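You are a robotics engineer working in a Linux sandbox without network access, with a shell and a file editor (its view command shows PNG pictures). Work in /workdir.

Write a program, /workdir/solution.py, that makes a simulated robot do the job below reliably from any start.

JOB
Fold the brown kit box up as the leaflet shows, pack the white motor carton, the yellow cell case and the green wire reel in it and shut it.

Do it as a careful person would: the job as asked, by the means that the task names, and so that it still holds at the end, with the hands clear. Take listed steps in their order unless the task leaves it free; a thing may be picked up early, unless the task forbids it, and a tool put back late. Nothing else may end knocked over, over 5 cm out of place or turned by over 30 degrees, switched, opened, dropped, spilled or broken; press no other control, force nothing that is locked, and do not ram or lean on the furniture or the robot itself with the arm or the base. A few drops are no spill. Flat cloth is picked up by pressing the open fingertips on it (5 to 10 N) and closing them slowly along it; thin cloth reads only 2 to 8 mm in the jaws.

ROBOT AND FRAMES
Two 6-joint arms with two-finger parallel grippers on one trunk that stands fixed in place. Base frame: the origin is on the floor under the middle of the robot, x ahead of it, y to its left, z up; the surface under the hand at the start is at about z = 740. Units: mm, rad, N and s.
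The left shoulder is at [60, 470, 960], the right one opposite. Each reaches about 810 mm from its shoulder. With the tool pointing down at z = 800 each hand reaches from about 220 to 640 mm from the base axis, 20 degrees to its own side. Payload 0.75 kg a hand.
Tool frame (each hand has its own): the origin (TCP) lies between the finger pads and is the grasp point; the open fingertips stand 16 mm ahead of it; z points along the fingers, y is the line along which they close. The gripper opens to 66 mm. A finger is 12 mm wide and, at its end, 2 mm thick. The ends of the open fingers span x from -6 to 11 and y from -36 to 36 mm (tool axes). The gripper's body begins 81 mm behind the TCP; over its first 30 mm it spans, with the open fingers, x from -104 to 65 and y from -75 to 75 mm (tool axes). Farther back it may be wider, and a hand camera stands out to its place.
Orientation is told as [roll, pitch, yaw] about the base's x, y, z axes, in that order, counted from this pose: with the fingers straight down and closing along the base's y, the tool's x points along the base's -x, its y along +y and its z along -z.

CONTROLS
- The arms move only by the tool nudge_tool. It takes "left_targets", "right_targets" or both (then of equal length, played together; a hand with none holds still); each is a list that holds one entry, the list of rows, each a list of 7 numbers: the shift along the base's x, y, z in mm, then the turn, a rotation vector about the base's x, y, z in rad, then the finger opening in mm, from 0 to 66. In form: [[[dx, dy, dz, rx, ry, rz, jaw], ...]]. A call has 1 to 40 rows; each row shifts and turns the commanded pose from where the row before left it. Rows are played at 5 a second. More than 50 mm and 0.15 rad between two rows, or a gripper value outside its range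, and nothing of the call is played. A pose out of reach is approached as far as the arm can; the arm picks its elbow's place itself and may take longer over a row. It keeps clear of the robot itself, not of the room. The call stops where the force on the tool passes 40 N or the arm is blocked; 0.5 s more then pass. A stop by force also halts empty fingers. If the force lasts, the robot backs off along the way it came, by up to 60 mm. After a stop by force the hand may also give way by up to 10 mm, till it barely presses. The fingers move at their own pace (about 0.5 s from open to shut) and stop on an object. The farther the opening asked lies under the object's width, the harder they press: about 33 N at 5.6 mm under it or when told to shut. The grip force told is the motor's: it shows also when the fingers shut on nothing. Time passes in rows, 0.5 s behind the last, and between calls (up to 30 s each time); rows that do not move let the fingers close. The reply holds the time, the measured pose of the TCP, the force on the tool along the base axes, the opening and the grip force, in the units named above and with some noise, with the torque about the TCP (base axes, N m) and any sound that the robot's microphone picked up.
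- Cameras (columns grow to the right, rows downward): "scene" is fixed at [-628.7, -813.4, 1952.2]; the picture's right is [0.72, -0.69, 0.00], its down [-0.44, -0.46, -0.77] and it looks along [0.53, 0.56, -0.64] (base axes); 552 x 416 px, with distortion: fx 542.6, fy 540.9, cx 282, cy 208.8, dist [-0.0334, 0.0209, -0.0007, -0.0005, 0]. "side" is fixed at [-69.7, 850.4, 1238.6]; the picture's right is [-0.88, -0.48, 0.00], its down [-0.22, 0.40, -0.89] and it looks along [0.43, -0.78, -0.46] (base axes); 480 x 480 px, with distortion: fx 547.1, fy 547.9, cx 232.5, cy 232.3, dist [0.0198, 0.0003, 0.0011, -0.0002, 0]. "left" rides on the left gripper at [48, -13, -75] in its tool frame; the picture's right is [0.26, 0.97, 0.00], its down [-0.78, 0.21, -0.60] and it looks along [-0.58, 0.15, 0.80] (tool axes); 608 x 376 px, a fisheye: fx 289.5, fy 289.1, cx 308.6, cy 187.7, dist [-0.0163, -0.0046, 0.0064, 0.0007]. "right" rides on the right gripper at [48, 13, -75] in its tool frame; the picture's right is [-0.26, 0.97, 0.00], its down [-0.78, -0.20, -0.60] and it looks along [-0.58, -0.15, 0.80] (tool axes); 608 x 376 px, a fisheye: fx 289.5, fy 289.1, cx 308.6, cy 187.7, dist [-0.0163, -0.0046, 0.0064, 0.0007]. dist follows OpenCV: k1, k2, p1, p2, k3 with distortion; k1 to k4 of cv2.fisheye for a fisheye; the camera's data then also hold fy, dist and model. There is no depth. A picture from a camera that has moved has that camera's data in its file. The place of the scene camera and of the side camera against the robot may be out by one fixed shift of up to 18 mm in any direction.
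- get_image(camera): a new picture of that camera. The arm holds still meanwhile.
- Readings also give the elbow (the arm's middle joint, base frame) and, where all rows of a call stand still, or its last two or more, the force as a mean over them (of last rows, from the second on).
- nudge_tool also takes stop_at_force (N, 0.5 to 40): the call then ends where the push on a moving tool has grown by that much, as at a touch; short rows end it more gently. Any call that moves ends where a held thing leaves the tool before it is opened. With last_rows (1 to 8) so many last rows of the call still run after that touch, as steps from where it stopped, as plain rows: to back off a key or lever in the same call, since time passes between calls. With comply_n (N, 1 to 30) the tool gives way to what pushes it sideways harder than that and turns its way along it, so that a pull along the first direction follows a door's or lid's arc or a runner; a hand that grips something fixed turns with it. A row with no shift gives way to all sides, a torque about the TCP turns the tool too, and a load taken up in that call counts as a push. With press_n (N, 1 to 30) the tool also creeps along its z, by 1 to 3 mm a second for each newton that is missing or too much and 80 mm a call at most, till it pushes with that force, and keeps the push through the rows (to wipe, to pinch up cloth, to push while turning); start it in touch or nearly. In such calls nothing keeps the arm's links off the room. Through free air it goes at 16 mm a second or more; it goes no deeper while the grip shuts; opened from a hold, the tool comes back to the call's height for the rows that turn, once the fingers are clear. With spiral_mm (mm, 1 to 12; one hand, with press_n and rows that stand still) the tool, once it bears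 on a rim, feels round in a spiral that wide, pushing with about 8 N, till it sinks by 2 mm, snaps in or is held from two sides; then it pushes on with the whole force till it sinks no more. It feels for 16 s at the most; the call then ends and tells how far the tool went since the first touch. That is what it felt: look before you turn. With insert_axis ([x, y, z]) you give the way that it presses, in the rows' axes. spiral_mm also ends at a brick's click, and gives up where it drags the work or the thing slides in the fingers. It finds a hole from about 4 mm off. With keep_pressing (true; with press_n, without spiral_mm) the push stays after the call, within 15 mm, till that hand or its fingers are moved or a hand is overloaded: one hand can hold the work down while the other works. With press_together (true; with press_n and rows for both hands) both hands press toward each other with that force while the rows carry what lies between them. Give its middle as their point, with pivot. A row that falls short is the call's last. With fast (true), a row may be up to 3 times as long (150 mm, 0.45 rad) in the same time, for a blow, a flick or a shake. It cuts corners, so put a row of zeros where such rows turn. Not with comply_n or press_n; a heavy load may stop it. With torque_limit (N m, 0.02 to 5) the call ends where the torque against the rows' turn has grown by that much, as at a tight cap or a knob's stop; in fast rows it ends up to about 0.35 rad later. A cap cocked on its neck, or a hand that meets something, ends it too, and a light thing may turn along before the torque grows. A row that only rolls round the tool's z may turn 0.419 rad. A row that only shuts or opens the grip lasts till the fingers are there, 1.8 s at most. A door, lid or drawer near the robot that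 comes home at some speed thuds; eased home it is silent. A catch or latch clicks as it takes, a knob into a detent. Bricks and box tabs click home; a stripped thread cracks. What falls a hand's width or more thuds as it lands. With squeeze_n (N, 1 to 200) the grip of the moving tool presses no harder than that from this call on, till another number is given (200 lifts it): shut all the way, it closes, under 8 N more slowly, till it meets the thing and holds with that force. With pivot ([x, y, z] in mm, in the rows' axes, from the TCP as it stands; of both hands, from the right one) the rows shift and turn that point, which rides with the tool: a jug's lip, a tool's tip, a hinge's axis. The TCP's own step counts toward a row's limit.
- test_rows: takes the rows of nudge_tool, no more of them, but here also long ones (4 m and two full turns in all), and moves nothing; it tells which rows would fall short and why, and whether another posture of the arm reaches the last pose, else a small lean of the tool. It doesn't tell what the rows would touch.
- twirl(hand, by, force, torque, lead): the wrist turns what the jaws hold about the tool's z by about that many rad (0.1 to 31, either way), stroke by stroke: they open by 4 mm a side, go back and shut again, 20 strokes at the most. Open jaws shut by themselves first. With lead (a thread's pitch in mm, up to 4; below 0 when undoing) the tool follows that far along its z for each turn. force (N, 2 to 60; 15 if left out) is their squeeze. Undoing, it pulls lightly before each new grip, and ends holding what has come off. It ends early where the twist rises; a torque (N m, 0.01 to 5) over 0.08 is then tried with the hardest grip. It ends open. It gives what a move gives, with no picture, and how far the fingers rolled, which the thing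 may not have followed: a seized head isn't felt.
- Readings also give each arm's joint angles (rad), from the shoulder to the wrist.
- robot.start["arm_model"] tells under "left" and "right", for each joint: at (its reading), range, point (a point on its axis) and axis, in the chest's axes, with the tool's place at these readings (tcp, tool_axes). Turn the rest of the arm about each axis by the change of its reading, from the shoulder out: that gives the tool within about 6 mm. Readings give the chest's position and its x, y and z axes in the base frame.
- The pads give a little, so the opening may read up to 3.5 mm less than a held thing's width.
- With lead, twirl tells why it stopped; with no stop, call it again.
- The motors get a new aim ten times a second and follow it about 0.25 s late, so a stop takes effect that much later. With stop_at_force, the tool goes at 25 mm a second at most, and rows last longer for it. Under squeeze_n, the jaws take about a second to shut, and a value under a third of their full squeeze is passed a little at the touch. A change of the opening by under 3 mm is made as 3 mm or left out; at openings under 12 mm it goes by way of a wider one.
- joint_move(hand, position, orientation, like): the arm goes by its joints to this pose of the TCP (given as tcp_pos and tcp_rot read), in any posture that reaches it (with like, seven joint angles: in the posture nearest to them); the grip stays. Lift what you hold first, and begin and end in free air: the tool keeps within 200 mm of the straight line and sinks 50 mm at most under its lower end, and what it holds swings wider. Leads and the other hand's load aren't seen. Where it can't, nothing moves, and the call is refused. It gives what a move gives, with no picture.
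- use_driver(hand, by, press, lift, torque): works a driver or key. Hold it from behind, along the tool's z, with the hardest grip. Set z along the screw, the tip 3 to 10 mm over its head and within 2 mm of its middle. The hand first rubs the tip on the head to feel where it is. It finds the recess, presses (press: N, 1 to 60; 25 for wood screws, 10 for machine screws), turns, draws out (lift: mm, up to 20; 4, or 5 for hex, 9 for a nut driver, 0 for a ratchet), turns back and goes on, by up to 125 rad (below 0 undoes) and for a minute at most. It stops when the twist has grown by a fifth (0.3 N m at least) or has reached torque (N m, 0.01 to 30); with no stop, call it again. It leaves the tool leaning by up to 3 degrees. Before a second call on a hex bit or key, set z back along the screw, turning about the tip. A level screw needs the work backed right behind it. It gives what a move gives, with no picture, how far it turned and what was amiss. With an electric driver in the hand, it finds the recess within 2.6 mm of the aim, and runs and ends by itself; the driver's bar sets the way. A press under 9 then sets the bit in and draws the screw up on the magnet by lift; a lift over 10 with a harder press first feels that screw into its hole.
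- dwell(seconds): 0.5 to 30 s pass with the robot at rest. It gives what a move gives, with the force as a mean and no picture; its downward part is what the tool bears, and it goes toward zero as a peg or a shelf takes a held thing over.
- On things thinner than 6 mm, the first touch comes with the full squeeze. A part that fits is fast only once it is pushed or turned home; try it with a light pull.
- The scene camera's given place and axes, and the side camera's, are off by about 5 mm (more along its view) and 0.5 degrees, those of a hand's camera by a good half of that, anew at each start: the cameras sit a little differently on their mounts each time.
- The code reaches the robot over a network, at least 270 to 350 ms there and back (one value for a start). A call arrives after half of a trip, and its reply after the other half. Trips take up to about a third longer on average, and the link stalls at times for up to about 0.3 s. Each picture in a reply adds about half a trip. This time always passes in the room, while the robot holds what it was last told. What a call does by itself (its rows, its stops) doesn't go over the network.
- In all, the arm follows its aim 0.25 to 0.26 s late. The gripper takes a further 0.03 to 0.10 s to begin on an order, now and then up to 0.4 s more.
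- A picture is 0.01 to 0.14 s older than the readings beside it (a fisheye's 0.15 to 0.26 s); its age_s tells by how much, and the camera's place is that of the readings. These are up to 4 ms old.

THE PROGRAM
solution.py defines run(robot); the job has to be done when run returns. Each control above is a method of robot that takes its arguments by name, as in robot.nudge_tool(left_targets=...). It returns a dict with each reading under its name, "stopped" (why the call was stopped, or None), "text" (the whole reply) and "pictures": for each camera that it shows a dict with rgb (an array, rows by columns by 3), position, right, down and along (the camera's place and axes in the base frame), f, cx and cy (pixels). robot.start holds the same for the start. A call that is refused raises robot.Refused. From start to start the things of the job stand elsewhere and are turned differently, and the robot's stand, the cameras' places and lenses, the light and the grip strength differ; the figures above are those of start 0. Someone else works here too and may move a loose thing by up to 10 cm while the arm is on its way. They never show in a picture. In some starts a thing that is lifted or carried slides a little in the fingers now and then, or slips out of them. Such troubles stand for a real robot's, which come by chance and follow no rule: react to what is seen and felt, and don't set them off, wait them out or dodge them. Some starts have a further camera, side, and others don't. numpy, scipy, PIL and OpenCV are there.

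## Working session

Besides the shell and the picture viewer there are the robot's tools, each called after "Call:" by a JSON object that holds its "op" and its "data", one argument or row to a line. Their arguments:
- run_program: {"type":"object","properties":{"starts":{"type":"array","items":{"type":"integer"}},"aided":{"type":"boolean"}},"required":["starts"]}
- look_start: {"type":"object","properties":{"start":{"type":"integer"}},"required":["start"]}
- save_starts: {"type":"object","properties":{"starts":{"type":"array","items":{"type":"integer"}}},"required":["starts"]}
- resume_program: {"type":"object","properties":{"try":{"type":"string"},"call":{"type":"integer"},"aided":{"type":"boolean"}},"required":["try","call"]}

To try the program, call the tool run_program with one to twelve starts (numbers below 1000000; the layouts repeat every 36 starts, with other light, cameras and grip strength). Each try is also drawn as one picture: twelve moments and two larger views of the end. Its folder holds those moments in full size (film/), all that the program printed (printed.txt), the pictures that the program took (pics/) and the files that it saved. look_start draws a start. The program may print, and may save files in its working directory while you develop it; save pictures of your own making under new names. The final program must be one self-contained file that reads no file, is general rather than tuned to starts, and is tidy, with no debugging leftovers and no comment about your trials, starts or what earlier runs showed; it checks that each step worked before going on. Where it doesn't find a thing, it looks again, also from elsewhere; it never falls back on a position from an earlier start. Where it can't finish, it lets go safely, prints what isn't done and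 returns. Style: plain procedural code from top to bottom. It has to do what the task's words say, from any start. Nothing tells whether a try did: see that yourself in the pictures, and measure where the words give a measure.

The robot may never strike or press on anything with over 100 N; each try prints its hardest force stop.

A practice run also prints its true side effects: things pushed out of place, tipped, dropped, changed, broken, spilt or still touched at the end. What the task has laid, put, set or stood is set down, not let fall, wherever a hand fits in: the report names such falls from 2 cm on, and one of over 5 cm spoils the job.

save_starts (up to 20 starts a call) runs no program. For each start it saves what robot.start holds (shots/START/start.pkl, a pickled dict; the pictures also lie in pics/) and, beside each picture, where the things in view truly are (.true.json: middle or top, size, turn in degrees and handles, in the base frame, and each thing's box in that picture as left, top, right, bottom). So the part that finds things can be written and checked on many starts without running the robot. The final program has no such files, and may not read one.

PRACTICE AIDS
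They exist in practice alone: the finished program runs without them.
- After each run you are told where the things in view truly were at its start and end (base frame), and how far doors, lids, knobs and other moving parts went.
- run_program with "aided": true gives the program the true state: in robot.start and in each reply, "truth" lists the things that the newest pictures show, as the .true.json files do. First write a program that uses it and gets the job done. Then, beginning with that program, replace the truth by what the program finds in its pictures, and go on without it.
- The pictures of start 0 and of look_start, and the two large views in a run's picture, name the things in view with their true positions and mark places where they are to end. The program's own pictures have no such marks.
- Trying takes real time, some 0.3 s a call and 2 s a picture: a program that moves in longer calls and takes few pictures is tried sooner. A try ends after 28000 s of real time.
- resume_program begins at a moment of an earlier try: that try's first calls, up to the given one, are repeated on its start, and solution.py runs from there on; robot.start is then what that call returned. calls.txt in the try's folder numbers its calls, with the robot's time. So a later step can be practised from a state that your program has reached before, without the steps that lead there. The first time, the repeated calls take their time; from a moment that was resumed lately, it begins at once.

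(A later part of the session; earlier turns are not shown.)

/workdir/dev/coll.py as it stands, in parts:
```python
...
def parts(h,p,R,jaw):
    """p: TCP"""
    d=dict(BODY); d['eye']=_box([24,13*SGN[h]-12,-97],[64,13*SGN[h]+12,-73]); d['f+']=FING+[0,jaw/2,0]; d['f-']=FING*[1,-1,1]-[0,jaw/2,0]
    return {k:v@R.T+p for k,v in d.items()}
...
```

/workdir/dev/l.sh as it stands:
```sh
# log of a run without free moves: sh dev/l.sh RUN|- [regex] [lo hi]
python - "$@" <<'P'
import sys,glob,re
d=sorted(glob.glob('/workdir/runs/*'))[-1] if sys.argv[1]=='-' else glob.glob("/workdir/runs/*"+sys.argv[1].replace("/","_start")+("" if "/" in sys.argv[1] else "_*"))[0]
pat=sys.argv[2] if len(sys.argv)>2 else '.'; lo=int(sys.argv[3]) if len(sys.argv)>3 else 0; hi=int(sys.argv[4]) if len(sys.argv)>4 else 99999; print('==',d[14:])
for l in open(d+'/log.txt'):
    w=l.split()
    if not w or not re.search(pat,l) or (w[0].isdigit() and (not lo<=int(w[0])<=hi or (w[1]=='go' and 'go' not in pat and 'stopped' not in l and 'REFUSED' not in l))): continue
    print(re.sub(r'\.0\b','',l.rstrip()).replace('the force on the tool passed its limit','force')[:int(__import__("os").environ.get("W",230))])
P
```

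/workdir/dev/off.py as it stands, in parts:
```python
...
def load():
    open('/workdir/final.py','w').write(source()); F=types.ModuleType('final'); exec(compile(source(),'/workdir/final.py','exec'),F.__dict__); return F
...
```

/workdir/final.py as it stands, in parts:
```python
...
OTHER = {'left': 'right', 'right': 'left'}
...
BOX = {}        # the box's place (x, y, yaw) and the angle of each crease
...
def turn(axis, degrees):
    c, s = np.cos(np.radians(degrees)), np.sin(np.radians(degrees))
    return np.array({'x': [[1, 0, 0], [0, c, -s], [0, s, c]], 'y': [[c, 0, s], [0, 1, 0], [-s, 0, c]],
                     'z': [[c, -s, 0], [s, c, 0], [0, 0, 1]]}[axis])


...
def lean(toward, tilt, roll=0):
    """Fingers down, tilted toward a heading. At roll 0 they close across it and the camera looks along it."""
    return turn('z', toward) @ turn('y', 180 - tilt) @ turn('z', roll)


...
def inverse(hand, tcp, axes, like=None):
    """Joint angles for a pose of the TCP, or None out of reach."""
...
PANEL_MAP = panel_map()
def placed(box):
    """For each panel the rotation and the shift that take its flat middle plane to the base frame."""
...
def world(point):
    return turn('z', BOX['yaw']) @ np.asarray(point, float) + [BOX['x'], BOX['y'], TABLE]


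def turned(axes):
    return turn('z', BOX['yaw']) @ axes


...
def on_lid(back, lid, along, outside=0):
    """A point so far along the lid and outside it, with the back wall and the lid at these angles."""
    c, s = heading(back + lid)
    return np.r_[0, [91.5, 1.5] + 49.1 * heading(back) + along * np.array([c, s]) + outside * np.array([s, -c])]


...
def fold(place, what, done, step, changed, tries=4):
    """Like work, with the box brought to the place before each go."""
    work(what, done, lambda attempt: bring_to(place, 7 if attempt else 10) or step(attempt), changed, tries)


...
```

View /workdir/m2.png

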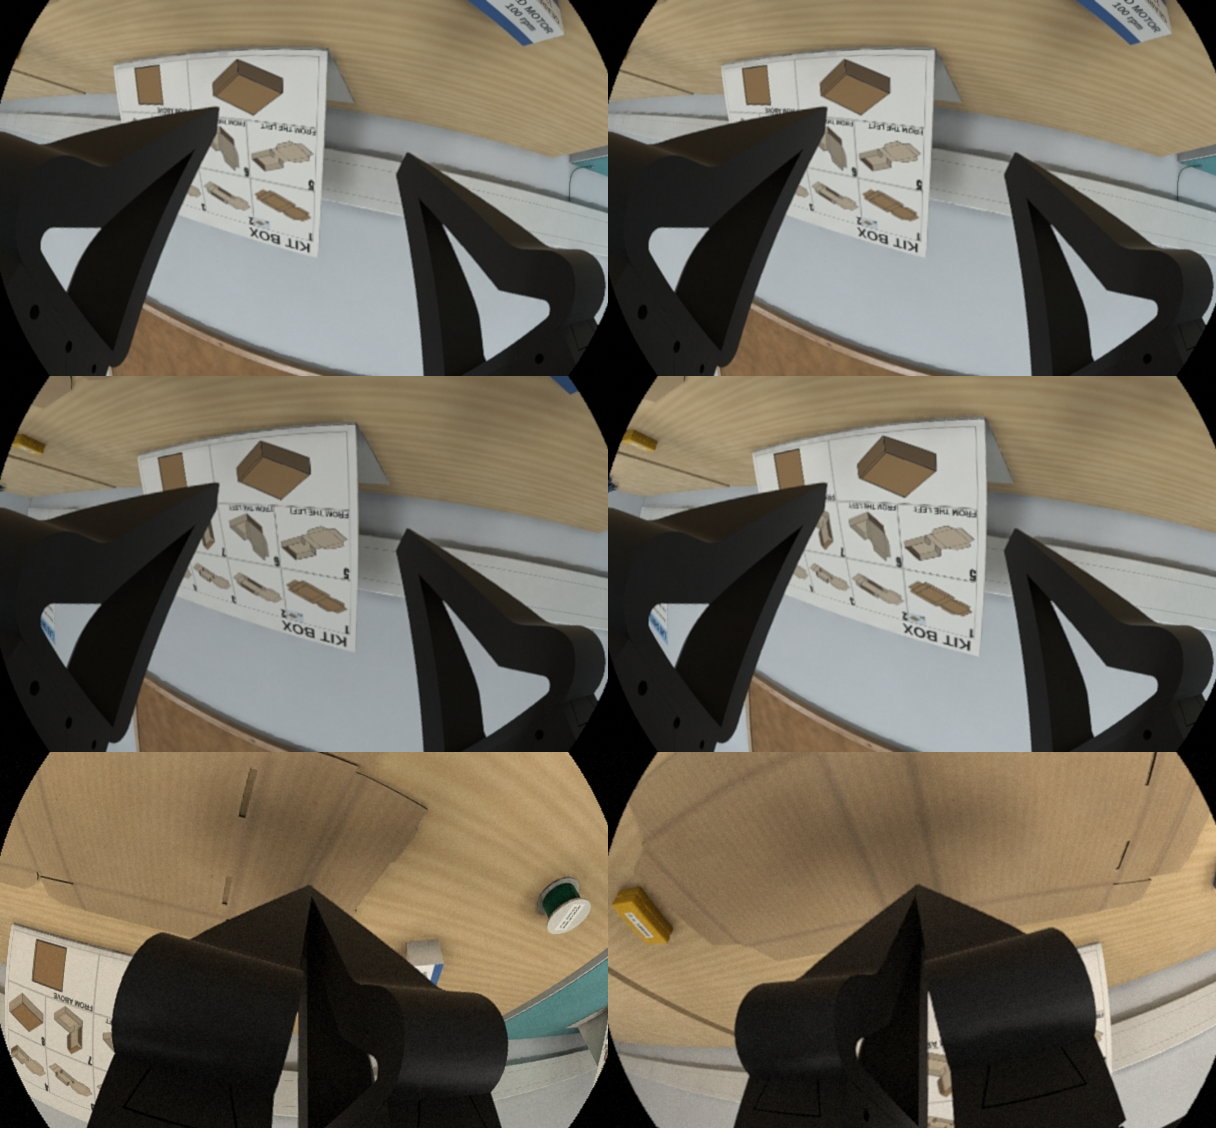

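```bash
cd /workdir; cat > dev/ws.py <<'E'
"""search: pinch a wing of the raised lid and turn it"""
import sys; sys.path.insert(0,'/workdir/dev')
import numpy as np, off, coll
from scipy.spatial import cKDTree
F=off.load(); turn,lean=F.turn,F.lean
def wp(s,back,lid,th,sig,roll,y0=125,r=18):
    raised=turn('x',back+lid); fold=raised@turn('y',-s*th)
    tip=F.on_lid(back,lid,y0)+[s*82,0,0]+fold@[s*r,0,0]
    return F.world(tip),F.turned(fold@lean(-90-s*sig,90,roll))
def marg(h,tip,ax):
    q=F.inverse(h,tip-ax@F.TIP,ax)
    if q is None: return -9,q
    return min(1.15-q[1],q[2]-0.5,2.6-q[2],(2.6-abs(q[3]))/2,q[4]-0.25,2.1-q[4],2.95-abs(q[5])),q
if __name__=='__main__':
  for pl in [F.WORK,dict(x=430,y=40,yaw=150),dict(x=440,y=30,yaw=120),F.TRAY]:
    F.BOX.update(pl); print(pl)
    for s in(1,-1):
      for h in F.SIDE:
        for roll in(90,-90):
          for sig in(15,25,35,45,55,65,75):
            out=[]
            for back,lid in((39,17),(55,20),(68,22)):
                ok=[marg(h,*wp(s,back,lid,th,sig,roll))[0]>0 for th in range(0,151,10)]
                out.append(''.join('#' if o else '.' for o in ok))
            if max(o.count('#') for o in out)>=11: print('  wing',s,h,roll,sig,*out)
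E
python dev/ws.py
```

```text
{'x': 408.0, 'y': 64.0, 'yaw': 180.0}
  wing 1 left 90 15 ................ ................ ###############.
  wing 1 left 90 25 ................ ....######...... ###############.
  wing 1 left 90 35 ................ ..##########.... ###############.
  wing 1 left 90 45 ................ .############... ######.########.
  wing 1 left 90 55 ....######...... #############... ######..#######.
  wing 1 left 90 65 ...########..... ######..######.. ######..#######.
  wing 1 left 90 75 ..##########.... #######.######.. ######..#######.
  wing 1 left -90 15 ................ ................ ######..#######.
  wing 1 left -90 25 ................ ...###..###..... ######.########.
  wing 1 left -90 35 ................ ..####..####.... ######.########.
  wing 1 left -90 45 ................ .######.#####... ######.########.
  wing 1 left -90 55 ....###.##...... #######.#####... ######..#######.
  wing 1 left -90 65 ...####.###..... ######..######.. ######..#######.
  wing 1 left -90 75 ..#####.####.... #######.######.. #####...#######.
  wing 1 right 90 15 ################ ############...# ############..##
  wing 1 right 90 25 ..############## ############...# ########........
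  wing 1 right 90 35 .##############. ############...# #######.........
  wing 1 right 90 45 .##############. ##########...... ######..........
  wing 1 right 90 55 ..############.. ########........ ######..........
  wing 1 right -90 15 .############### ################ ################
  wing 1 right -90 25 ..############## ################ ########........
  wing 1 right -90 35 ################ ################ #######.........
  wing 1 right -90 45 ################ ##########...... ######..........
  wing 1 right -90 55 ################ ########........ ######..........
  wing 1 right -90 65 ############.... #######......... #####...........
  wing -1 right 90 15 ################ ...........##### ................
  wing -1 right 90 25 ##...########### ............#### ................
  wing -1 right -90 15 ...############# ..........###### ................
  wing -1 right -90 25 #...############ ............#### ................
{'x': 430, 'y': 40, 'yaw': 150}
  wing 1 left 90 15 ................ ###########..... ###############.
  wing 1 left 90 25 ..#####......... ############.... ##############..
  wing 1 left 90 35 #########....... ############.... ##############..
  wing 1 left 90 45 ##########...... ############.... ###..#########..
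  wing 1 left 90 55 ###########..... ####..#######... ###..########...
  wing 1 left 90 65 ###########..... ####..#######... ###..########...
  wing 1 left 90 75 #####..#####.... ####.########... ###..########...
  wing 1 left -90 15 ................ ####..#####..... ###..##########.
  wing 1 left -90 25 .###..##........ ####..######.... ###.##########..
  wing 1 left -90 35 ####..###....... ####.#######.... ###.##########..
  wing 1 left -90 45 #####.####...... ####.#######.... ###..#########..
  wing 1 left -90 55 #####.#####..... ####..#######... ###..########...
  wing 1 left -90 65 #####.#####..... ####..#######... ###..########...
  wing 1 left -90 75 #####..#####.... ####.########... ##...########...
  wing 1 right 90 15 ######.....##### ########...##### ######.......###
  wing 1 right 90 25 #####.......#### ########...##### ###............#
  wing 1 right 90 35 ####.........### ########...##### ###.............
  wing 1 right -90 15 ################ ################ #####........###
  wing 1 right -90 25 ################ ################ ###............#
  wing 1 right -90 35 ################ ################ ##..............
  wing 1 right -90 45 ################ ######......#### ##..............
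  wing 1 right -90 55 ################ ####..........## ##..............
  wing 1 right -90 65 ################ ###............# #...............
  wing -1 right 90 15 ################ ################ ##............##
  wing -1 right 90 25 ################ ################ #..............#
  wing -1 right 90 35 ################ #####.....###### ................
  wing -1 right 90 45 ################ ###.........#### ................
  wing -1 right 90 55 ################ ##...........### ................
  wing -1 right 90 65 #####...######## #.............## ................
  wing -1 right -90 15 ##....########## ######...####### ##............##
  wing -1 right -90 25 #......######### ######...####### #..............#
  wing -1 right -90 35 #.......######## #####.....###### ................
  wing -1 right -90 65 ###.....######## #.............## ................
{'x': 440, 'y': 30, 'yaw': 120}
  wing 1 left 90 15 ################ ################ ################
  wing 1 left 90 25 ##############.. ###############. ###############.
  wing 1 left 90 35 #############... ##############.. #############...
  wing 1 left 90 45 #############... #..##########... ..##########....
  wing 1 left 90 55 ###..########... #..#########.... .###########....
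  wing 1 left -90 15 ###..########### #..############# .###############
  wing 1 left -90 25 ###..#########.. ##.############. .##############.
  wing 1 left -90 35 ###.#########... ##.###########.. .############...
  wing 1 left -90 45 #############... #..##########... ..##########....
  wing 1 left -90 55 ###..########... #..#########.... .###########....
  wing 1 right 90 15 ....############ ####...######### ...............#
  wing 1 right 90 25 ....############ #.........###### ...............#
  wing 1 right 90 35 #....########### ...........##### ...............#
  wing 1 right 90 45 ##....########## ............#### ...............#
  wing 1 right -90 15 ################ ################ ...............#
  wing 1 right -90 25 ################ #.........###### ...............#
  wing 1 right -90 35 ################ ............#### ...............#
  wing 1 right -90 45 ##.....######### ............#### ...............#
  wing -1 right 90 15 .############### ################ ################
  wing -1 right 90 25 ################ ################ #######.........
  wing -1 right 90 35 ################ ################ ######..........
  wing -1 right 90 45 ################ ##########....## #####...........
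  wing -1 right 90 55 ################ #######......... ####............
  wing -1 right 90 65 ################ ######.......... ####............
  wing -1 right -90 15 .#############.. ###########...## ##########...###
  wing -1 right -90 25 #############... ###########...## #######.........
  wing -1 right -90 35 #############... ##########....## ######..........
  wing -1 right -90 45 ..##########.... ##########....## #####...........
{'x': 454.0, 'y': 15.0, 'yaw': 90.0}
  wing 1 left 90 15 ################ ###############. ##############..
  wing 1 left 90 25 ################ ###############. ##############..
  wing 1 left 90 35 ...############# ###############. ###########.....
  wing 1 left 90 45 ...############# #############... #########.......
  wing 1 left 90 55 .#.############. ###########..... ########........
  wing 1 left 90 65 .#.##########... ##########...... ########........
  wing 1 left -90 15 #.############## ################ ################
  wing 1 left -90 25 #.############## ################ ################
  wing 1 left -90 35 ...############# ################ ##########......
  wing 1 left -90 45 .#.############# ############.... #########.......
  wing 1 left -90 55 .##############. ###########..... ########........
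  wing 1 left -90 65 .############... ##########...... ########........
  wing 1 left -90 75 ############.... #########....... #######.........
  wing -1 right 90 15 #.############## ################ ################
  wing -1 right 90 25 #.############## ################ ###########.....
  wing -1 right 90 35 #..############# ##############.. #########.......
  wing -1 right 90 45 ...############# ###########..... #########.......
  wing -1 right 90 55 .############... ##########...... ########........
  wing -1 right 90 65 .###########.... #########....... ########........
  wing -1 right 90 75 ###########..... #########....... #######.........
  wing -1 right -90 15 ################ ###############. ##############..
  wing -1 right -90 25 ################ ###############. ###########.....
  wing -1 right -90 35 #..############# ##############.. ##########......
  wing -1 right -90 45 ...############# ###########..... #########.......
  wing -1 right -90 55 .#.##########... ##########...... ########........
```

```bash
cd /workdir; cat > /tmp/a.py <<'E'
import sys; sys.path.insert(0,'/workdir/dev')
from ws import *
def show(pl,s,h,sig,roll,bl,y0=125):
    F.BOX.update(pl); print(pl['yaw'],'wing',s,h,'sig',sig,'roll',roll,bl)
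    Q=np.array([marg(h,*wp(s,*bl,th,sig,roll,y0))[1] for th in range(0,151,15)])
    print('  q123',Q[0,:3].round(2),Q[5,:3].round(2),Q[-1,:3].round(2))
    for i in(3,4,5): print('  q%d'%(i+1),Q[:,i].round(2))
for sig in(15,25,35):
    show(F.TRAY,1,'left',sig,90,(39,17)); show(F.TRAY,1,'left',sig,-90,(55,20))
show(F.WORK,1,'right',35,-90,(39,17)); show(F.WORK,-1,'right',20,90,(39,17))
E
python /tmp/a.py; W=200 sh dev/l.sh 125/13 "." 0 99999 | tail -60
```

```text
90.0 wing 1 left sig 15 roll 90 (39, 17)
  q123 [1.32 0.1  2.21] [1.21 0.21 1.9 ] [1.33 0.43 1.61]
  q4 [-0.95 -0.78 -0.61 -0.49 -0.42 -0.38 -0.38 -0.39 -0.42 -0.47 -0.52]
  q5 [0.6  0.59 0.62 0.69 0.78 0.88 0.98 1.07 1.15 1.22 1.27]
  q6 [ 0.41 -0.04 -0.47 -0.86 -1.18 -1.47 -1.72 -1.96 -2.17 -2.39 -2.59]
90.0 wing 1 left sig 15 roll -90 (55, 20)
  q123 [1.   0.1  1.99] [0.94 0.34 1.58] [1.1  0.53 1.3 ]
  q4 [-0.11 -0.01  0.04  0.06  0.06  0.04  0.   -0.05 -0.1  -0.16 -0.22]
  q5 [0.69 0.76 0.86 0.96 1.07 1.17 1.26 1.34 1.4  1.45 1.47]
  q6 [2.62 2.25 1.93 1.65 1.41 1.18 0.96 0.74 0.53 0.33 0.12]
90.0 wing 1 left sig 25 roll 90 (39, 17)
  q123 [1.26 0.04 2.34] [1.11 0.21 1.86] [1.3  0.54 1.43]
  q4 [-1.26 -0.78 -0.37 -0.19 -0.13 -0.13 -0.16 -0.21 -0.28 -0.35 -0.43]
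  q5 [0.38 0.34 0.42 0.57 0.74 0.9  1.05 1.19 1.31 1.41 1.48]
  q6 [ 0.68 -0.08 -0.76 -1.2  -1.49 -1.73 -1.93 -2.12 -2.3  -2.48 -2.67]
90.0 wing 1 left sig 25 roll -90 (55, 20)
  q123 [0.94 0.05 2.11] [0.86 0.39 1.51] [1.09 0.68 1.07]
  q4 [ 0.13  0.28  0.31  0.3   0.26  0.2   0.14  0.06 -0.02 -0.11 -0.2 ]
  q5 [0.48 0.63 0.79 0.96 1.12 1.27 1.41 1.53 1.62 1.69 1.72]
  q6 [2.35 1.94 1.65 1.42 1.23 1.04 0.86 0.68 0.49 0.29 0.09]
90.0 wing 1 left sig 35 roll 90 (39, 17)
  q123 [1.19 0.02 2.45] [1.02 0.24 1.81] [1.27 0.67 1.23]
  q4 [-2.12 -0.56  0.23  0.23  0.17  0.1   0.02 -0.07 -0.16 -0.26 -0.37]
  q5 [0.25 0.08 0.3  0.54 0.76 0.97 1.16 1.33 1.48 1.6  1.69]
  q6 [ 1.47 -0.38 -1.43 -1.66 -1.81 -1.95 -2.09 -2.23 -2.39 -2.55 -2.72]
90.0 wing 1 left sig 35 roll -90 (55, 20)
  q123 [0.86 0.02 2.22] [0.79 0.46 1.43] [1.08 0.85 0.79]
  q4 [ 0.68  0.68  0.61  0.52  0.43  0.35  0.26  0.16  0.05 -0.07 -0.19]
  q5 [0.34 0.58 0.8  1.01 1.2  1.39 1.56 1.72 1.86 1.95 1.99]
  q6 [1.76 1.51 1.34 1.21 1.08 0.95 0.81 0.65 0.47 0.28 0.07]
180.0 wing 1 right sig 35 roll -90 (39, 17)
  q123 [1.1  0.06 2.4 ] [0.99 0.31 1.7 ] [0.65 0.58 1.39]
  q4 [-1.89 -1.16 -0.74 -0.48 -0.29 -0.14 -0.01  0.12  0.24  0.37  0.5 ]
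  q5 [0.32 0.4  0.56 0.73 0.89 1.05 1.19 1.31 1.4  1.46 1.49]
  q6 [-0.07 -0.56 -0.76 -0.81 -0.79 -0.73 -0.64 -0.53 -0.41 -0.28 -0.16]
180.0 wing -1 right sig 20 roll 90 (39, 17)
  q123 [0.4  0.91 0.83] [0.58 0.74 0.99] [0.64 0.4  1.67]
  q4 [0.67 0.58 0.5  0.41 0.34 0.27 0.21 0.17 0.15 0.16 0.23]
  q5 [1.54 1.59 1.59 1.55 1.47 1.36 1.22 1.07 0.91 0.75 0.59]
  q6 [ 0.22  0.04 -0.16 -0.37 -0.59 -0.81 -1.02 -1.24 -1.47 -1.73 -2.05]
465 push_round:23 l [72.1 201.5 147.5] d[26.1 8.1 -7.1] r[0.3 -0 -0.2] F[9 6 1] g37.7
      row 21 [472.7 -11.1 82.2] back=38 lid=17 wing+=7 wing-=3 flap=0
467 push_round:23 l [60.5 200.8 148.8] d[14.5 7.4 -5.7] r[0.2 -0.1 -0.4] F[9 6 1] g37.7
      row 24 [474.9 -18.1 80.5] back=38 lid=18 wing+=5 wing-=5 flap=0
469 push_round:23 l [50.8 195.5 149.9] d[4.8 2.1 -4.6] r[0.6 -0.2 0] F[11 6 1] g29.8
      row 27 [476.8 -23.5 78.8] back=38 lid=18 wing+=1 wing-=7 flap=0
471 push_round:23 l [48.4 196.5 149.3] d[2.4 3.1 -5.3] r[0.6 -0.3 -0.1] F[11 6 1] g29.8
      row 29 [476.8 -23.6 78.8] back=38 lid=18 wing+=1 wing-=7 flap=0
   T  [477 -23.7 78.8] 38 18 1 7 0
476 back_off:29 l [143.5 196.9 152.5] d[-0.5 -0.6 0.7] r[-0.5 0.4 0.1] F[-4 -4 -6] g42
   T  [470.1 -11.6 83.2] 31 23 1 1 0
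481 push_round:23 l [-5.1 250.3 189.1] d[-0.1 56.9 34.6] r[-0.1 -0 0.4] F[-2 0 4] g0
      row 3 [468.8 -9.5 83.8] back=31 lid=24 wing+=1 wing-=1 flap=0
483 push_round:23 l [-5.9 242.9 195.9] d[-0.9 49.5 41.4] r[-0.2 0.2 0] F[-1 0 -4] g0
      row 6 [468.4 -9.7 83.7] back=31 lid=24 wing+=1 wing-=1 flap=1
485 push_round:23 l [-6.2 241.7 196.1] d[-1.2 48.3 41.6] r[-0 0.2 -0.1] F[1 3 -4] g13.8
      row 9 [467.6 -10.5 83.3] back=31 lid=24 wing+=1 wing-=1 flap=10
487 push_round:23 l [-8.7 239.6 196.3] d[-3.7 46.2 41.8] r[0.2 0.7 -0.5] F[2 6 5] g25.3
      row 12 [467.5 -10.5 83.4] back=30 lid=28 wing+=1 wing-=1 flap=14
489 push_round:23 l [-9.5 237.5 188.9] d[-4.5 44.1 34.4] r[0.2 0.6 -0.7] F[-2 7 5] g37.7
      row 15 [467.8 -10.4 83.4] back=30 lid=28 wing+=1 wing-=1 flap=23
491 push_round:23 l [-10.6 228.4 184.3] d[-5.6 35 29.8] r[0.1 0.9 -1.1] F[-3 6 8] g38.1
      row 18 [467.9 -9.8 83.8] back=30 lid=29 wing+=1 wing-=1 flap=43
493 push_round:23 l [-10.7 219.3 175] d[-5.7 25.9 20.5] r[-0.2 0.9 -1.1] F[-4 6 8] g38.2
      row 21 [468.4 -9.3 84.1] back=30 lid=29 wing+=1 wing-=1 flap=78
495 push_round:23 l [-11.3 213.9 166.9] d[-6.3 20.6 12.4] r[-0.1 0.9 -1.3] F[-4 6 7] g38.1
      row 24 [468.5 -9.1 84.1] back=30 lid=29 wing+=1 wing-=1 flap=109
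497 push_round:23 l [-8 196.6 159.3] d[-3 3.2 4.8] r[-0.1 0.6 -0.2] F[-1 2 6] g31.6
      row 27 [468.9 -8.3 84.4] back=29 lid=29 wing+=1 wing-=1 flap=131
499 push_round:23 l [-8 195.3 156.6] d[-3 1.9 2] r[-0 0.6 -0.2] F[-1 1 4] g31.6
      row 29 [468.7 -7.9 84.5] back=29 lid=29 wing+=1 wing-=1 flap=134
502 <module>:42 l [-7.2 203.3 152.5] d[-2.2 0.5 1.8] r[-0.4 -0 -0.7] F[0 1 5] g6.5
   T  [466.2 -4.3 85.3] 29 29 1 1 169
505 <module>:43 r [-141.1 205.6 149.4] d[0.9 0.5 2.6] r[-0.2 -0.4 0.3] F[4 -4 -6] g19.7
   T  [467.3 -8.4 85.6] 28 28 1 1 172
510 push_round:23 r [-107.1 217.2 139.5] d[-61.1 23.8 -15] r[-0.4 -0.2 -0.1] F[-4 2 3] g0
      row 3 [467.7 -6.2 85.7] back=28 lid=29 wing+=1 wing-=1 flap=172
512 push_round:23 r [-106.2 210.8 144.3] d[-60.2 17.4 -10.2] r[-0.3 -0.1 0.4] F[-3 3 -8] g0
      row 6 [469 -3.4 86.5] back=28 lid=30 wing+=1 wing-=3 flap=172
514 push_round:23 r [-105.4 208.8 145.1] d[-59.4 15.4 -9.5] r[-0.2 0.1 0.4] F[-3 4 -9] g13.4
      row 9 [472.2 1.4 87.8] back=28 lid=30 wing+=1 wing-=8 flap=172
516 push_round:23 r [-103.2 206.6 146.9] d[-57.2 13.2 -7.6] r[-0.1 -0.2 0.5] F[-8 5 -8] g25.3
      row 12 [473.1 6.1 89.2] back=28 lid=33 wing+=1 wing-=11 flap=172
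518 push_round:23 r [-95.2 204.1 143.7] d[-49.2 10.7 -10.9] r[0.5 0.3 0.1] F[-11 5 2] g37.4
      row 15 [478.3 17.2 90.9] back=29 lid=32 wing+=1 wing-=14 flap=172
520 push_round:23 r [-87 201.9 144] d[-41 8.5 -10.6] r[0.3 0.5 -0] F[-16 8 1] g37.2
      row 18 [479.1 25.6 92.7] back=29 lid=33 wing+=1 wing-=15 flap=172
522 push_round:23 r [-74.9 201.9 145.2] d[-28.9 8.5 -9.3] r[0.3 0.4 0.1] F[-17 7 1] g37.2
      row 21 [480.3 36.9 95.1] back=30 lid=34 wing+=1 wing-=13 flap=172
524 push_round:23 r [-65 200.6 144] d[-19 7.2 -10.6] r[0.3 0.8 0] F[-20 8 2] g37.1
      row 24 [479.1 45.8 97.2] back=30 lid=37 wing+=1 wing-=9 flap=172
526 push_round:23 r [-53.4 197.7 146.2] d[-7.4 4.3 -8.3] r[0.6 1 0.2] F[-19 11 0] g30.3
      row 27 [479.4 55.6 99.4] back=30 lid=39 wing+=1 wing-=5 flap=172
528 push_round:23 r [-51.5 197.4 145.9] d[-5.5 4.1 -8.6] r[0.7 1.1 0.3] F[-21 10 2] g30.3
      row 29 [479 56.1 99.6] back=30 lid=39 wing+=1 wing-=5 flap=172
   T  [478 57.4 99.9] 30 40 1 5 172
533 back_off:29 r [-143.9 196.4 155.1] d[0.1 -1.2 3.3] r[-0.5 -0.9 0.1] F[3 -5 -7] g41.8
535 back_off:29 l [-5.2 252.8 232.8] d[-0.2 1.2 -0.7] r[-0 0.3 0.2] F[1 0 -5] g41
543 LOOK ('wing+', 'wing-', 'flap') [392 36.8 95.3] err [0.2 -6.2 -0.4] back=39/33 lid=17/15 wing+=41/1 wing-=0/2 flap=3/101
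wall 85 t 908.6
```

```bash
cd /workdir; cat > /tmp/a.py <<'E'
import sys; sys.path.insert(0,'/workdir/dev')
from ws import *
import itertools
def score(h,poses):
    Q=[]
    for p in poses:
        q=F.inverse(h,p[0]-p[1]@F.TIP,p[1])
        if q is None: return -9
        Q.append(q)
    Q=np.array(Q); jump=np.abs(np.diff(Q,axis=0)).max() if len(Q)>1 else 0
    return min((1.19-Q[:,1]).min()*2,Q[:,2].min()-0.4,(2.7-Q[:,2]).min(),(2.9-np.abs(Q[:,3])).min(),Q[:,4].min()-0.1,(2.16-Q[:,4]).min(),(3.02-np.abs(Q[:,5])).min(),1.0-jump)
for yaw in(180,165,150,135,120,105,90):
  for x,y in itertools.product((400,450),(-40,20,80)):
    F.BOX.update(x=x,y=y,yaw=yaw); out=[]
    for s in(1,-1):
        best=max((score(h,[wp(s,39,17,th,sig,roll,110) for th in range(0,141,10)]),h[0],sig,roll) for h in F.SIDE for sig in(55,62,70) for roll in(90,-90))
        out.append('%5.2f %s %d %3d'%best)
    best=max((min(score(h,[wp(s,39,17,0,sig,roll,137,-16)]),max(score(F.OTHER[h],[wp(-s,39,17,0,sl,r2,y0,-77) for y0 in(140,200,230)]) for sl in(0,10,20) for r2 in(90,-90))),h[0],s,sig,roll) for h in F.SIDE for s in(1,-1) for sig in(60,70,80,90) for roll in(90,-90))
    print(yaw,x,y,' | '.join(out),'| %5.2f %s %d %d %d'%best)
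E
python /tmp/a.py
```

```text
180 400 -40  0.05 r 70 -90 | -9.00 r 70  90 | -9.00 r 1 90 90
180 400 20  0.18 r 62 -90 | -9.00 r 70  90 | -9.00 r 1 90 90
180 400 80  0.21 r 55 -90 | -9.00 r 70  90 | -0.40 l 1 90 -90
180 450 -40  0.06 r 62 -90 | -9.00 r 70  90 | -9.00 r 1 90 90
180 450 20  0.17 r 55 -90 | -9.00 r 70  90 | -9.00 r 1 90 90
180 450 80 -5.07 r 55  90 | -9.00 r 70  90 | -9.00 r 1 90 90
165 400 -40  0.31 r 70 -90 |  0.15 r 55  90 | -9.00 r 1 90 90
165 400 20  0.44 r 55 -90 |  0.04 r 55  90 | -0.05 l 1 90 -90
165 400 80  0.42 r 55 -90 | -9.00 r 70  90 |  0.41 l 1 80 -90
165 450 -40  0.29 r 62 -90 | -9.00 r 70  90 | -9.00 r 1 90 90
165 450 20  0.42 r 55 -90 | -9.00 r 70  90 | -0.09 l 1 90 -90
165 450 80  0.27 r 55 -90 | -9.00 r 70  90 |  0.39 l 1 80 -90
150 400 -40  0.58 r 55 -90 |  0.49 r 55  90 |  0.20 l 1 90 90
150 400 20  0.56 r 55 -90 |  0.44 r 55  90 |  0.43 l 1 90 90
150 400 80  0.38 r 55 -90 |  0.32 r 55  90 |  0.54 l 1 90 90
150 450 -40  0.57 r 55 -90 |  0.34 r 55  90 |  0.19 l 1 90 90
150 450 20  0.50 r 55 -90 |  0.27 r 55  90 |  0.58 l 1 80 90
150 450 80  0.28 r 55 -90 | -9.00 r 70  90 |  0.63 l 1 90 90
135 400 -40  0.52 r 55 -90 |  0.62 r 55  90 |  0.21 l 1 90 90
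135 400 20  0.34 r 55 -90 |  0.59 r 55  90 |  0.27 l 1 90 90
135 400 80 -9.00 r 70  90 |  0.44 r 55  90 |  0.34 l 1 90 90
135 450 -40  0.51 r 55 -90 |  0.58 r 55  90 |  0.30 l 1 90 90
135 450 20  0.31 r 55 -90 |  0.49 r 55  90 |  0.35 l 1 90 90
135 450 80 -9.00 r 70  90 |  0.32 r 55  90 |  0.31 l 1 90 90
120 400 -40  0.20 r 55 -90 |  0.33 r 70  90 |  0.36 l 1 80 90
120 400 20 -9.00 r 70  90 |  0.33 r 55  90 |  0.56 l 1 70 90
120 400 80 -0.87 l 55  90 |  0.28 r 55  90 |  0.62 r -1 90 90
120 450 -40  0.20 r 55 -90 |  0.44 r 62  90 |  0.41 l 1 70 90
120 450 20 -9.00 r 70  90 |  0.44 r 55  90 |  0.49 l 1 70 90
120 450 80 -2.31 l 55  90 |  0.21 r 55  90 |  0.74 r -1 80 90
105 400 -40 -9.00 r 70  90 |  0.08 r 70  90 |  0.54 l 1 60 90
105 400 20 -4.24 l 55  90 |  0.12 r 55  90 |  0.33 r -1 90 90
105 400 80 -4.49 l 55  90 | -5.00 r 55 -90 |  0.48 r -1 90 90
105 450 -40 -9.00 r 70  90 |  0.19 r 62  90 |  0.42 l 1 60 90
105 450 20 -9.00 r 70  90 |  0.21 r 55  90 |  0.48 r -1 90 90
105 450 80 -0.19 l 70 -90 | -9.00 r 70  90 |  0.62 r -1 90 90
90 400 -40 -9.00 r 70  90 | -0.07 r 70  90 |  0.30 l 1 90 -90
90 400 20 -0.02 l 62 -90 | -4.88 r 55 -90 |  0.25 r -1 90 90
90 400 80 -0.16 l 70 -90 | -9.00 r 70  90 |  0.24 r -1 90 90
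90 450 -40 -9.00 r 70  90 |  0.03 r 55  90 |  0.41 l 1 90 -90
90 450 20  0.09 l 55 -90 | -9.00 r 70  90 |  0.36 r -1 90 90
90 450 80 -0.02 l 70 -90 | -9.00 r 70  90 |  0.39 r -1 90 90
```

```bash
cd /workdir; cat >> dev/ws.py <<'E'
CELLS=np.argwhere(F.PANEL_MAP[::3,::3]<255)*3; CP=F.PANEL_MAP[CELLS[:,0],CELLS[:,1]]; CX=np.c_[CELLS[:,::-1]-400.,np.zeros(len(CELLS))]; NM=list(F.PANELS)
def clear(h,tip,ax,jaw,box,skip=()):
    A,O=F.placed(box); keep=~np.isin(CP,[NM.index(s) for s in skip]); P=(np.einsum('nij,nj->ni',A[CP],CX)+O[CP])[keep]; tree=cKDTree(P); best=(99,)
    for part,v in coll.parts(h,tip-ax@F.TIP,ax,jaw).items():
        d,j=tree.query(v); best=min(best,(d.min()-1.5,part,NM[CP[keep][j[d.argmin()]]]),(v[:,2].min()-740,part,'table'))
    return best
TR={k:90 for k in NM if k.startswith(('side','front','top','inner','back ear'))}
E
cat > /tmp/a.py <<'E'
import sys; sys.path.insert(0,'/workdir/dev')
from ws import *
F.BOX.update(x=430,y=20,yaw=150,back=39,lid=17,flap=100,**TR)
s=1;roll=-90
print('tool x in lid frame',(turn('x',56).T@turn('z',150).T@wp(1,39,17,0,55,-90)[1][:,0]).round(2))
for roll in(-90,90):
 for sig in(50,55,62,70):
  for y0 in(80,95,110,125):
    out=[]
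    for th in(0,60,100,120,135,145):
        c=clear('right',*wp(s,39,17,th,sig,roll,y0,18),3,{**F.BOX,'wing+':th},['wing+']); out.append('%3.0f %-4s %-5s'%(c[0],c[1],c[2][:5]) if len(c)>1 else '')
    print(roll,sig,y0,'|'.join(out))
E
python /tmp/a.py
```

```text
tool x in lid frame [-0.57  0.82 -0.  ]
-90 50 80  15 f-   lid  | 14 f-   lid  | 12 f-   lid  | 10 f-   lid  |  3 eye  flap | -1 rail lid  
-90 50 95  15 f-   lid  | 14 f-   lid  | 12 f-   lid  |  6 f-   flap |  0 rail flap | -1 rail lid  
-90 50 110  15 f-   lid  | 14 f-   lid  |  4 f-   flap | -0 f-   flap | -1 f+   flap | -1 rail lid  
-90 50 125  15 f+   lid  | 14 f-   lid  |  1 f-   flap |  0 f-   flap | -0 f-   flap | -1 rail lid  
-90 55 80  16 f-   lid  | 15 f-   lid  | 13 f-   lid  | 10 f-   lid  |  7 f-   lid  |  0 rail lid  
-90 55 95  16 f-   lid  | 15 f-   lid  | 13 f-   lid  | 10 f-   flap |  5 body flap | -0 body flap 
-90 55 110  16 f-   lid  | 15 f-   lid  |  9 f-   flap | -0 f-   flap | -0 rail flap | -1 rail flap 
-90 55 125  16 f+   lid  | 15 f-   lid  |  2 f-   flap | -0 f-   flap | -1 f-   flap | -1 f+   flap 
-90 62 80  16 f-   lid  | 15 f-   lid  | 13 f-   lid  | 10 f-   lid  |  7 f-   lid  | -1 rail lid  
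-90 62 95  16 f+   lid  | 15 f-   lid  | 13 f-   lid  | 10 f-   lid  |  7 f-   lid  | -1 rail lid  
-90 62 110  16 f-   lid  | 15 f-   lid  | 13 f-   lid  |  5 f-   flap |  1 f-   flap | -1 rail lid  
-90 62 125  16 f+   lid  | 15 f-   lid  |  7 f-   flap |  1 f-   flap | -1 f-   flap | -1 rail lid  
-90 70 80  17 f-   lid  | 16 f-   lid  | 14 f-   lid  | 11 f-   lid  |  8 f-   lid  |  0 rail lid  
-90 70 95  17 f+   lid  | 16 f-   lid  | 14 f-   lid  | 11 f-   lid  |  8 f-   lid  |  0 rail lid  
-90 70 110  17 f+   lid  | 16 f-   lid  | 14 f-   lid  | 11 f-   lid  |  8 f-   lid  |  0 rail lid  
-90 70 125  17 f+   lid  | 16 f-   lid  | 13 f-   flap |  2 f-   flap | -1 f-   flap | -0 f-   flap 
90 50 80  15 f+   lid  | 14 f+   lid  |  6 rail flap |  0 rail flap | -0 rail flap | -0 rail flap 
90 50 95  15 f+   lid  | 14 f+   lid  |  4 f+   flap | -1 f+   flap | -1 f+   flap | -1 rail flap 
90 50 110  15 f+   lid  | 14 f+   lid  | -1 f+   flap | -1 f-   flap | -0 f+   flap | -1 f+   flap 
90 50 125  15 f-   lid  | 13 f+   flap |  1 f+   flap | -1 f+   flap | -1 f+   flap | -0 f+   flap 
90 55 80  16 f+   lid  | 15 f+   lid  | 11 rail flap | -1 rail flap | -0 rail lid  | -1 rail flap 
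90 55 95  16 f+   lid  | 15 f+   lid  | 10 f+   flap | -0 rail flap | -1 rail flap | -1 rail flap 
90 55 110  16 f+   lid  | 15 f+   lid  |  2 f+   flap | -0 f+   flap | -1 f+   flap | -1 f+   flap 
90 55 125  16 f+   lid  | 15 f+   lid  | -0 f+   flap | -1 f+   flap | -1 f-   flap | -1 f+   flap 
90 62 80  16 f+   lid  | 15 f+   lid  | 13 f+   lid  | -1 rail flap |  0 rail lid  | -1 body flap 
90 62 95  16 f+   lid  | 15 f+   lid  | 13 f+   lid  |  0 rail flap | -0 rail flap | -1 rail flap 
90 62 110  16 f+   lid  | 15 f+   lid  | 10 f+   flap |  0 rail flap | -0 rail flap | -0 rail flap 
90 62 125  16 f-   lid  | 15 f+   lid  |  1 f+   flap |  0 f+   flap | -0 f+   flap | -0 f+   flap 
90 70 80  17 f+   lid  | 16 f+   lid  | 14 f+   lid  | 10 rail flap |  0 rail flap | -1 rail lid  
90 70 95  17 f+   lid  | 16 f+   lid  | 14 f+   lid  |  0 rail flap | -0 rail flap | -1 rail lid  
90 70 110  17 f+   lid  | 16 f+   lid  | 14 f+   lid  |  2 rail flap | -1 rail flap | -1 rail lid  
90 70 125  17 f+   lid  | 16 f+   lid  |  7 f+   flap |  1 f+   flap | -0 rail flap | -1 rail lid  
```

```bash
cd /workdir; cat dev/ed.py; python - <<'E'
import pickle,glob
for r in('122','123'):
    rec=pickle.load(open(glob.glob(f'/workdir/runs/{r}_start13/rec.pkl')[0],'rb'))
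    print(r,[(x['n'],round(x['st']['BOX']['yaw']),round(x['st']['BOX']['back'])) for x in rec if x['kind']=='mark'])
E
W=170 sh dev/l.sh 122/13 "." 0 9999 | tail -22; W=170 sh dev/l.sh 123/13 "." 0 9999 | head; grep -n "wing\|'flap'" src/*.py
```

```text
import glob
def sub(old,new,count=1):
    hits=[f for f in sorted(glob.glob('/workdir/src/p*.py')) if old in open(f).read()]
    assert len(hits)==1,(len(hits),old[:70]); s=open(hits[0]).read(); assert count==0 or s.count(old)==count,(s.count(old),old[:70]); open(hits[0],'w').write(s.replace(old,new))
def func(name,new):
    import re
    for f in sorted(glob.glob('/workdir/src/p*.py')):
        s=open(f).read(); m=re.search(r'^def '+name+r'\(.*?(?=^\S|\Z)',s[:],re.S|re.M)
        if m:
            a=s.index('def '+name+'(') if s.startswith('def '+name+'(') else s.index('\ndef '+name+'(')+1; r=re.search(r'\n(?=\S)',s[a:]); b=a+r.end() if r else len(s)
            tail='\n\n\n' if r else '\n\n'
            open(f,'w').write(s[:a]+(new.strip('\n')+tail if new.strip() else '')+s[b:]); return
    raise KeyError(name)
122 [(358, 180, 0), (370, 180, 0), (425, 182, 40), (437, 91, 40)]
123 [(437, 91, 40), (445, 90, 39)]
      row 24 [412.6 71.3 182.2] front=90 top=91 inner=89 lid=21 side+=91 fear+=90 bear+=88 side-=92 fear-=90 bear-=88
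400 raise_lid:1153 l [50 -88.8 20.8] d[0 -0.8 -1.2] r[0 -0 0.3] F[4 -6 1] g8.7 | r [-10.8 -2.4 222.6] d[-0.8 46.3 36.4] r[-0.5 0.2 -0.1] F[9 11 -2] g0
      row 28 [412.8 70.9 182.2] front=90 top=91 inner=89 lid=28 side+=91 fear+=90 bear+=88 side-=92 fear-=90 bear-=88
402 raise_lid:1153 l [48.3 -90.3 21] d[-1.7 -2.3 -1] r[0 -0 1.2] F[3 -4 4] g8.7 | r [-14.6 -46 195.2] d[-4.6 2.7 9.1] r[-0.5 0.6 -0.2] F[11 19 2] g0  ['the left wrist lea
      row 32 [418.1 74.4 184.3] front=90 top=91 inner=89 lid=43 flap=-7 side+=91 fear+=90 bear+=88 side-=92 fear-=90 bear-=88
405 raise_lid:1155 r [-10.7 54.6 240.7] d[-0.7 -214.5 47] r[3 -0.6 0.1] F[-9 -9 1] g0  ['the left wrist leant on something, up to 7 N']
      row 4 [415.5 71.7 183.6] front=90 top=91 inner=89 lid=30 side+=91 fear+=90 bear+=88 side-=92 fear-=90 bear-=88
407 raise_lid:1155 r [-11.4 184.9 226.1] d[-1.4 -84.1 32.4] r[1.7 -0.2 0.1] F[-8 -4 -0] g0
      row 8 [415.3 71.2 183.3] front=90 top=91 inner=89 lid=21 side+=91 fear+=90 bear+=88 side-=92 fear-=90 bear-=88
409 raise_lid:1155 r [-11.5 268.6 195.6] d[-1.5 -0.5 1.9] r[-0.1 0.5 0.4] F[-8 -3 -2] g0
      row 12 [415.3 71 183.3] front=90 top=91 inner=89 lid=18 side+=91 fear+=90 bear+=88 side-=92 fear-=90 bear-=88
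412 raise_lid:1156 r [-11.3 271.2 255] d[-1.3 2.1 1.3] r[-0 0.4 -0.3] F[0 -0 -5] g0
414 leave_wall:1137 l [50.2 -86.6 41.5] d[0.2 1.4 -43.5] r[0.2 0.2 -0.2] F[-1 0 -4] g27.5
      row 4 [415.1 70.4 183.1] front=89 top=90 inner=90 back=40 lid=18 side+=91 fear+=90 bear+=88 side-=92 fear-=90 bear-=88
416 leave_wall:1137 l [50.4 -87.4 85.4] d[0.4 0.6 0.4] r[0.5 0.3 -0.1] F[0 -2 -4] g27.5
      row 6 [415.1 70.5 183.1] front=89 top=90 inner=90 back=40 lid=18 side+=91 fear+=90 bear+=88 side-=92 fear-=90 bear-=88
425 LOOK ('back',) [415.1 70.4 183.2] err [2.7 -7.3 -1] front=92/89 top=88/90 inner=92/90 back=40/40 lid=14/18 side+=93/91 fear+=91/90 bear+=89/88 wing+=25/0 side-=93/92 
429 take_wall:1131 l [51.3 -88.9 20.1] d[1.3 -0.9 -1.9] r[0 -0.2 -0.2] F[2 -1 5] g8.7
431 slide_tray:1168 l [50.2 -88.4 22.6] d[0.2 -0.4 0.6] r[-0.3 0.1 0.1] F[8 13 1] g8.7
433 leave_wall:1137 l [49.3 -87.9 88.3] d[-0.7 0.1 3.3] r[-0.1 0.6 -0.1] F[-0 0 -3] g27.5
437 LOOK () [453.3 21.3 91.4] err [0.1 -6.5 -0.8] front=92/89? top=88/87 inner=92/90? back=40/40? lid=14/17 side+=93/91 fear+=91/90 bear+=89/88 wing+=25/0 side-=93/92 fea
wall 258 t 773.6
== 123_start13
test says every row is in reach
445 LOOK ('back',) [453.3 21.2 91.4] err [0.6 -7 -0.9] back=39/39 lid=17/17 wing+=2/0 wing-=1/0 flap=0/0
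449 hold_lid:13 r [-67.8 194.4 137.5] d[-1.8 -2.4 3.2] r[-0.3 -0.2 0.3] F[-5 3 3] g66
      row 3 [453.3 21.2 91.4] back=39 lid=17 wing+=0 wing-=0 flap=0
451 hold_lid:13 r [-65.7 197.9 135.2] d[0.3 1.1 0.9] r[-0.4 -0.5 0.2] F[2 -2 4] g1.9
      row 6 [454 20.5 91.3] back=39 lid=17 wing+=0 wing-=0 flap=0
453 hold_lid:13 r [-66 197.9 134.9] d[0 1 0.6] r[-0.3 -0.5 0.1] F[2 -2 4] g1.9
      row 9 [454.1 20.2 91.4] back=39 lid=17 wing+=0 wing-=0 flap=0
455 push_round:22 TEST left hand would fall short: row 30 (row 30: the arm would meet the robot's body; short by 9 mm and 0 rad; no clear posture reaches the last pose fr
src/p2_move.py:111:def swing(hand, start, end, jaw):
src/p2_move.py:143:        path = straight(here, above, ARM[hand]['jaw']) + swing(hand, above, over, jaw)
src/p3_see.py:16:        'flap': ('lid', (0, 313.5), (1, 0), [(-76, 313.5), (76, 313.5), (66, 353.7), (-66, 353.7)], 'hooo')}
src/p3_see.py:24:                ('wing', 'lid', (82, 0), (0, -1),
src/p5_look.py:136:    """How a crease may stand; the front wall's three creases go together, as do back wall, lid and wings."""
src/p5_look.py:141:        names = 'back', 'lid', 'wing+', 'wing-'
src/p5_look.py:142:        sprung = {(min(box['wing+'], most), min(box['wing-'], most)) for most in (25, 180)}
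src/p5_look.py:143:        keys = [(*key, *wings) for key in ((0, 0), (18, 8), (37, 17), (45, 28), (48, 40), (65, 42))
src/p5_look.py:144:                for wings in sprung] + [(90, lid, 88, 88) for lid in (56, 71, 80, 90)]
src/p6_fold.py:14:         'wing+': ('right', (-90, 6), (82, 278), 0, 40.5, (-66, 233), (90, 45, -55)),
src/p6_fold.py:15:         'wing-': ('right', (-90, 6), (-82, 278), 180, 40.5, (62, 233), (90, 30, 98)),
src/p6_fold.py:16:         'flap': ('right', (180, 3), (-28, 313.5), 90, 40.2, (0, 172), (90, 38, 0))}
src/p7_pack.py:148:    """Each hand forks a wing: the rear fingertip carries the lid over while the front one folds the wing in."""
src/p7_pack.py:165:    else:   # a lid that has sprung open again leans further, so its wings have to go in sooner
src/p8_run.py:72:    """Creases the lid's wings and flap, raises the lid and turns the tray round for packing."""
src/p8_run.py:73:    for name in ('wing+', 'wing-'):
src/p8_run.py:75:    fold_flap(LID_WORK, 'flap', 91, 84)
src/p8_run.py:81:    """Lowers the lid with its wings inside, tucks the flap in and presses it shut."""
```

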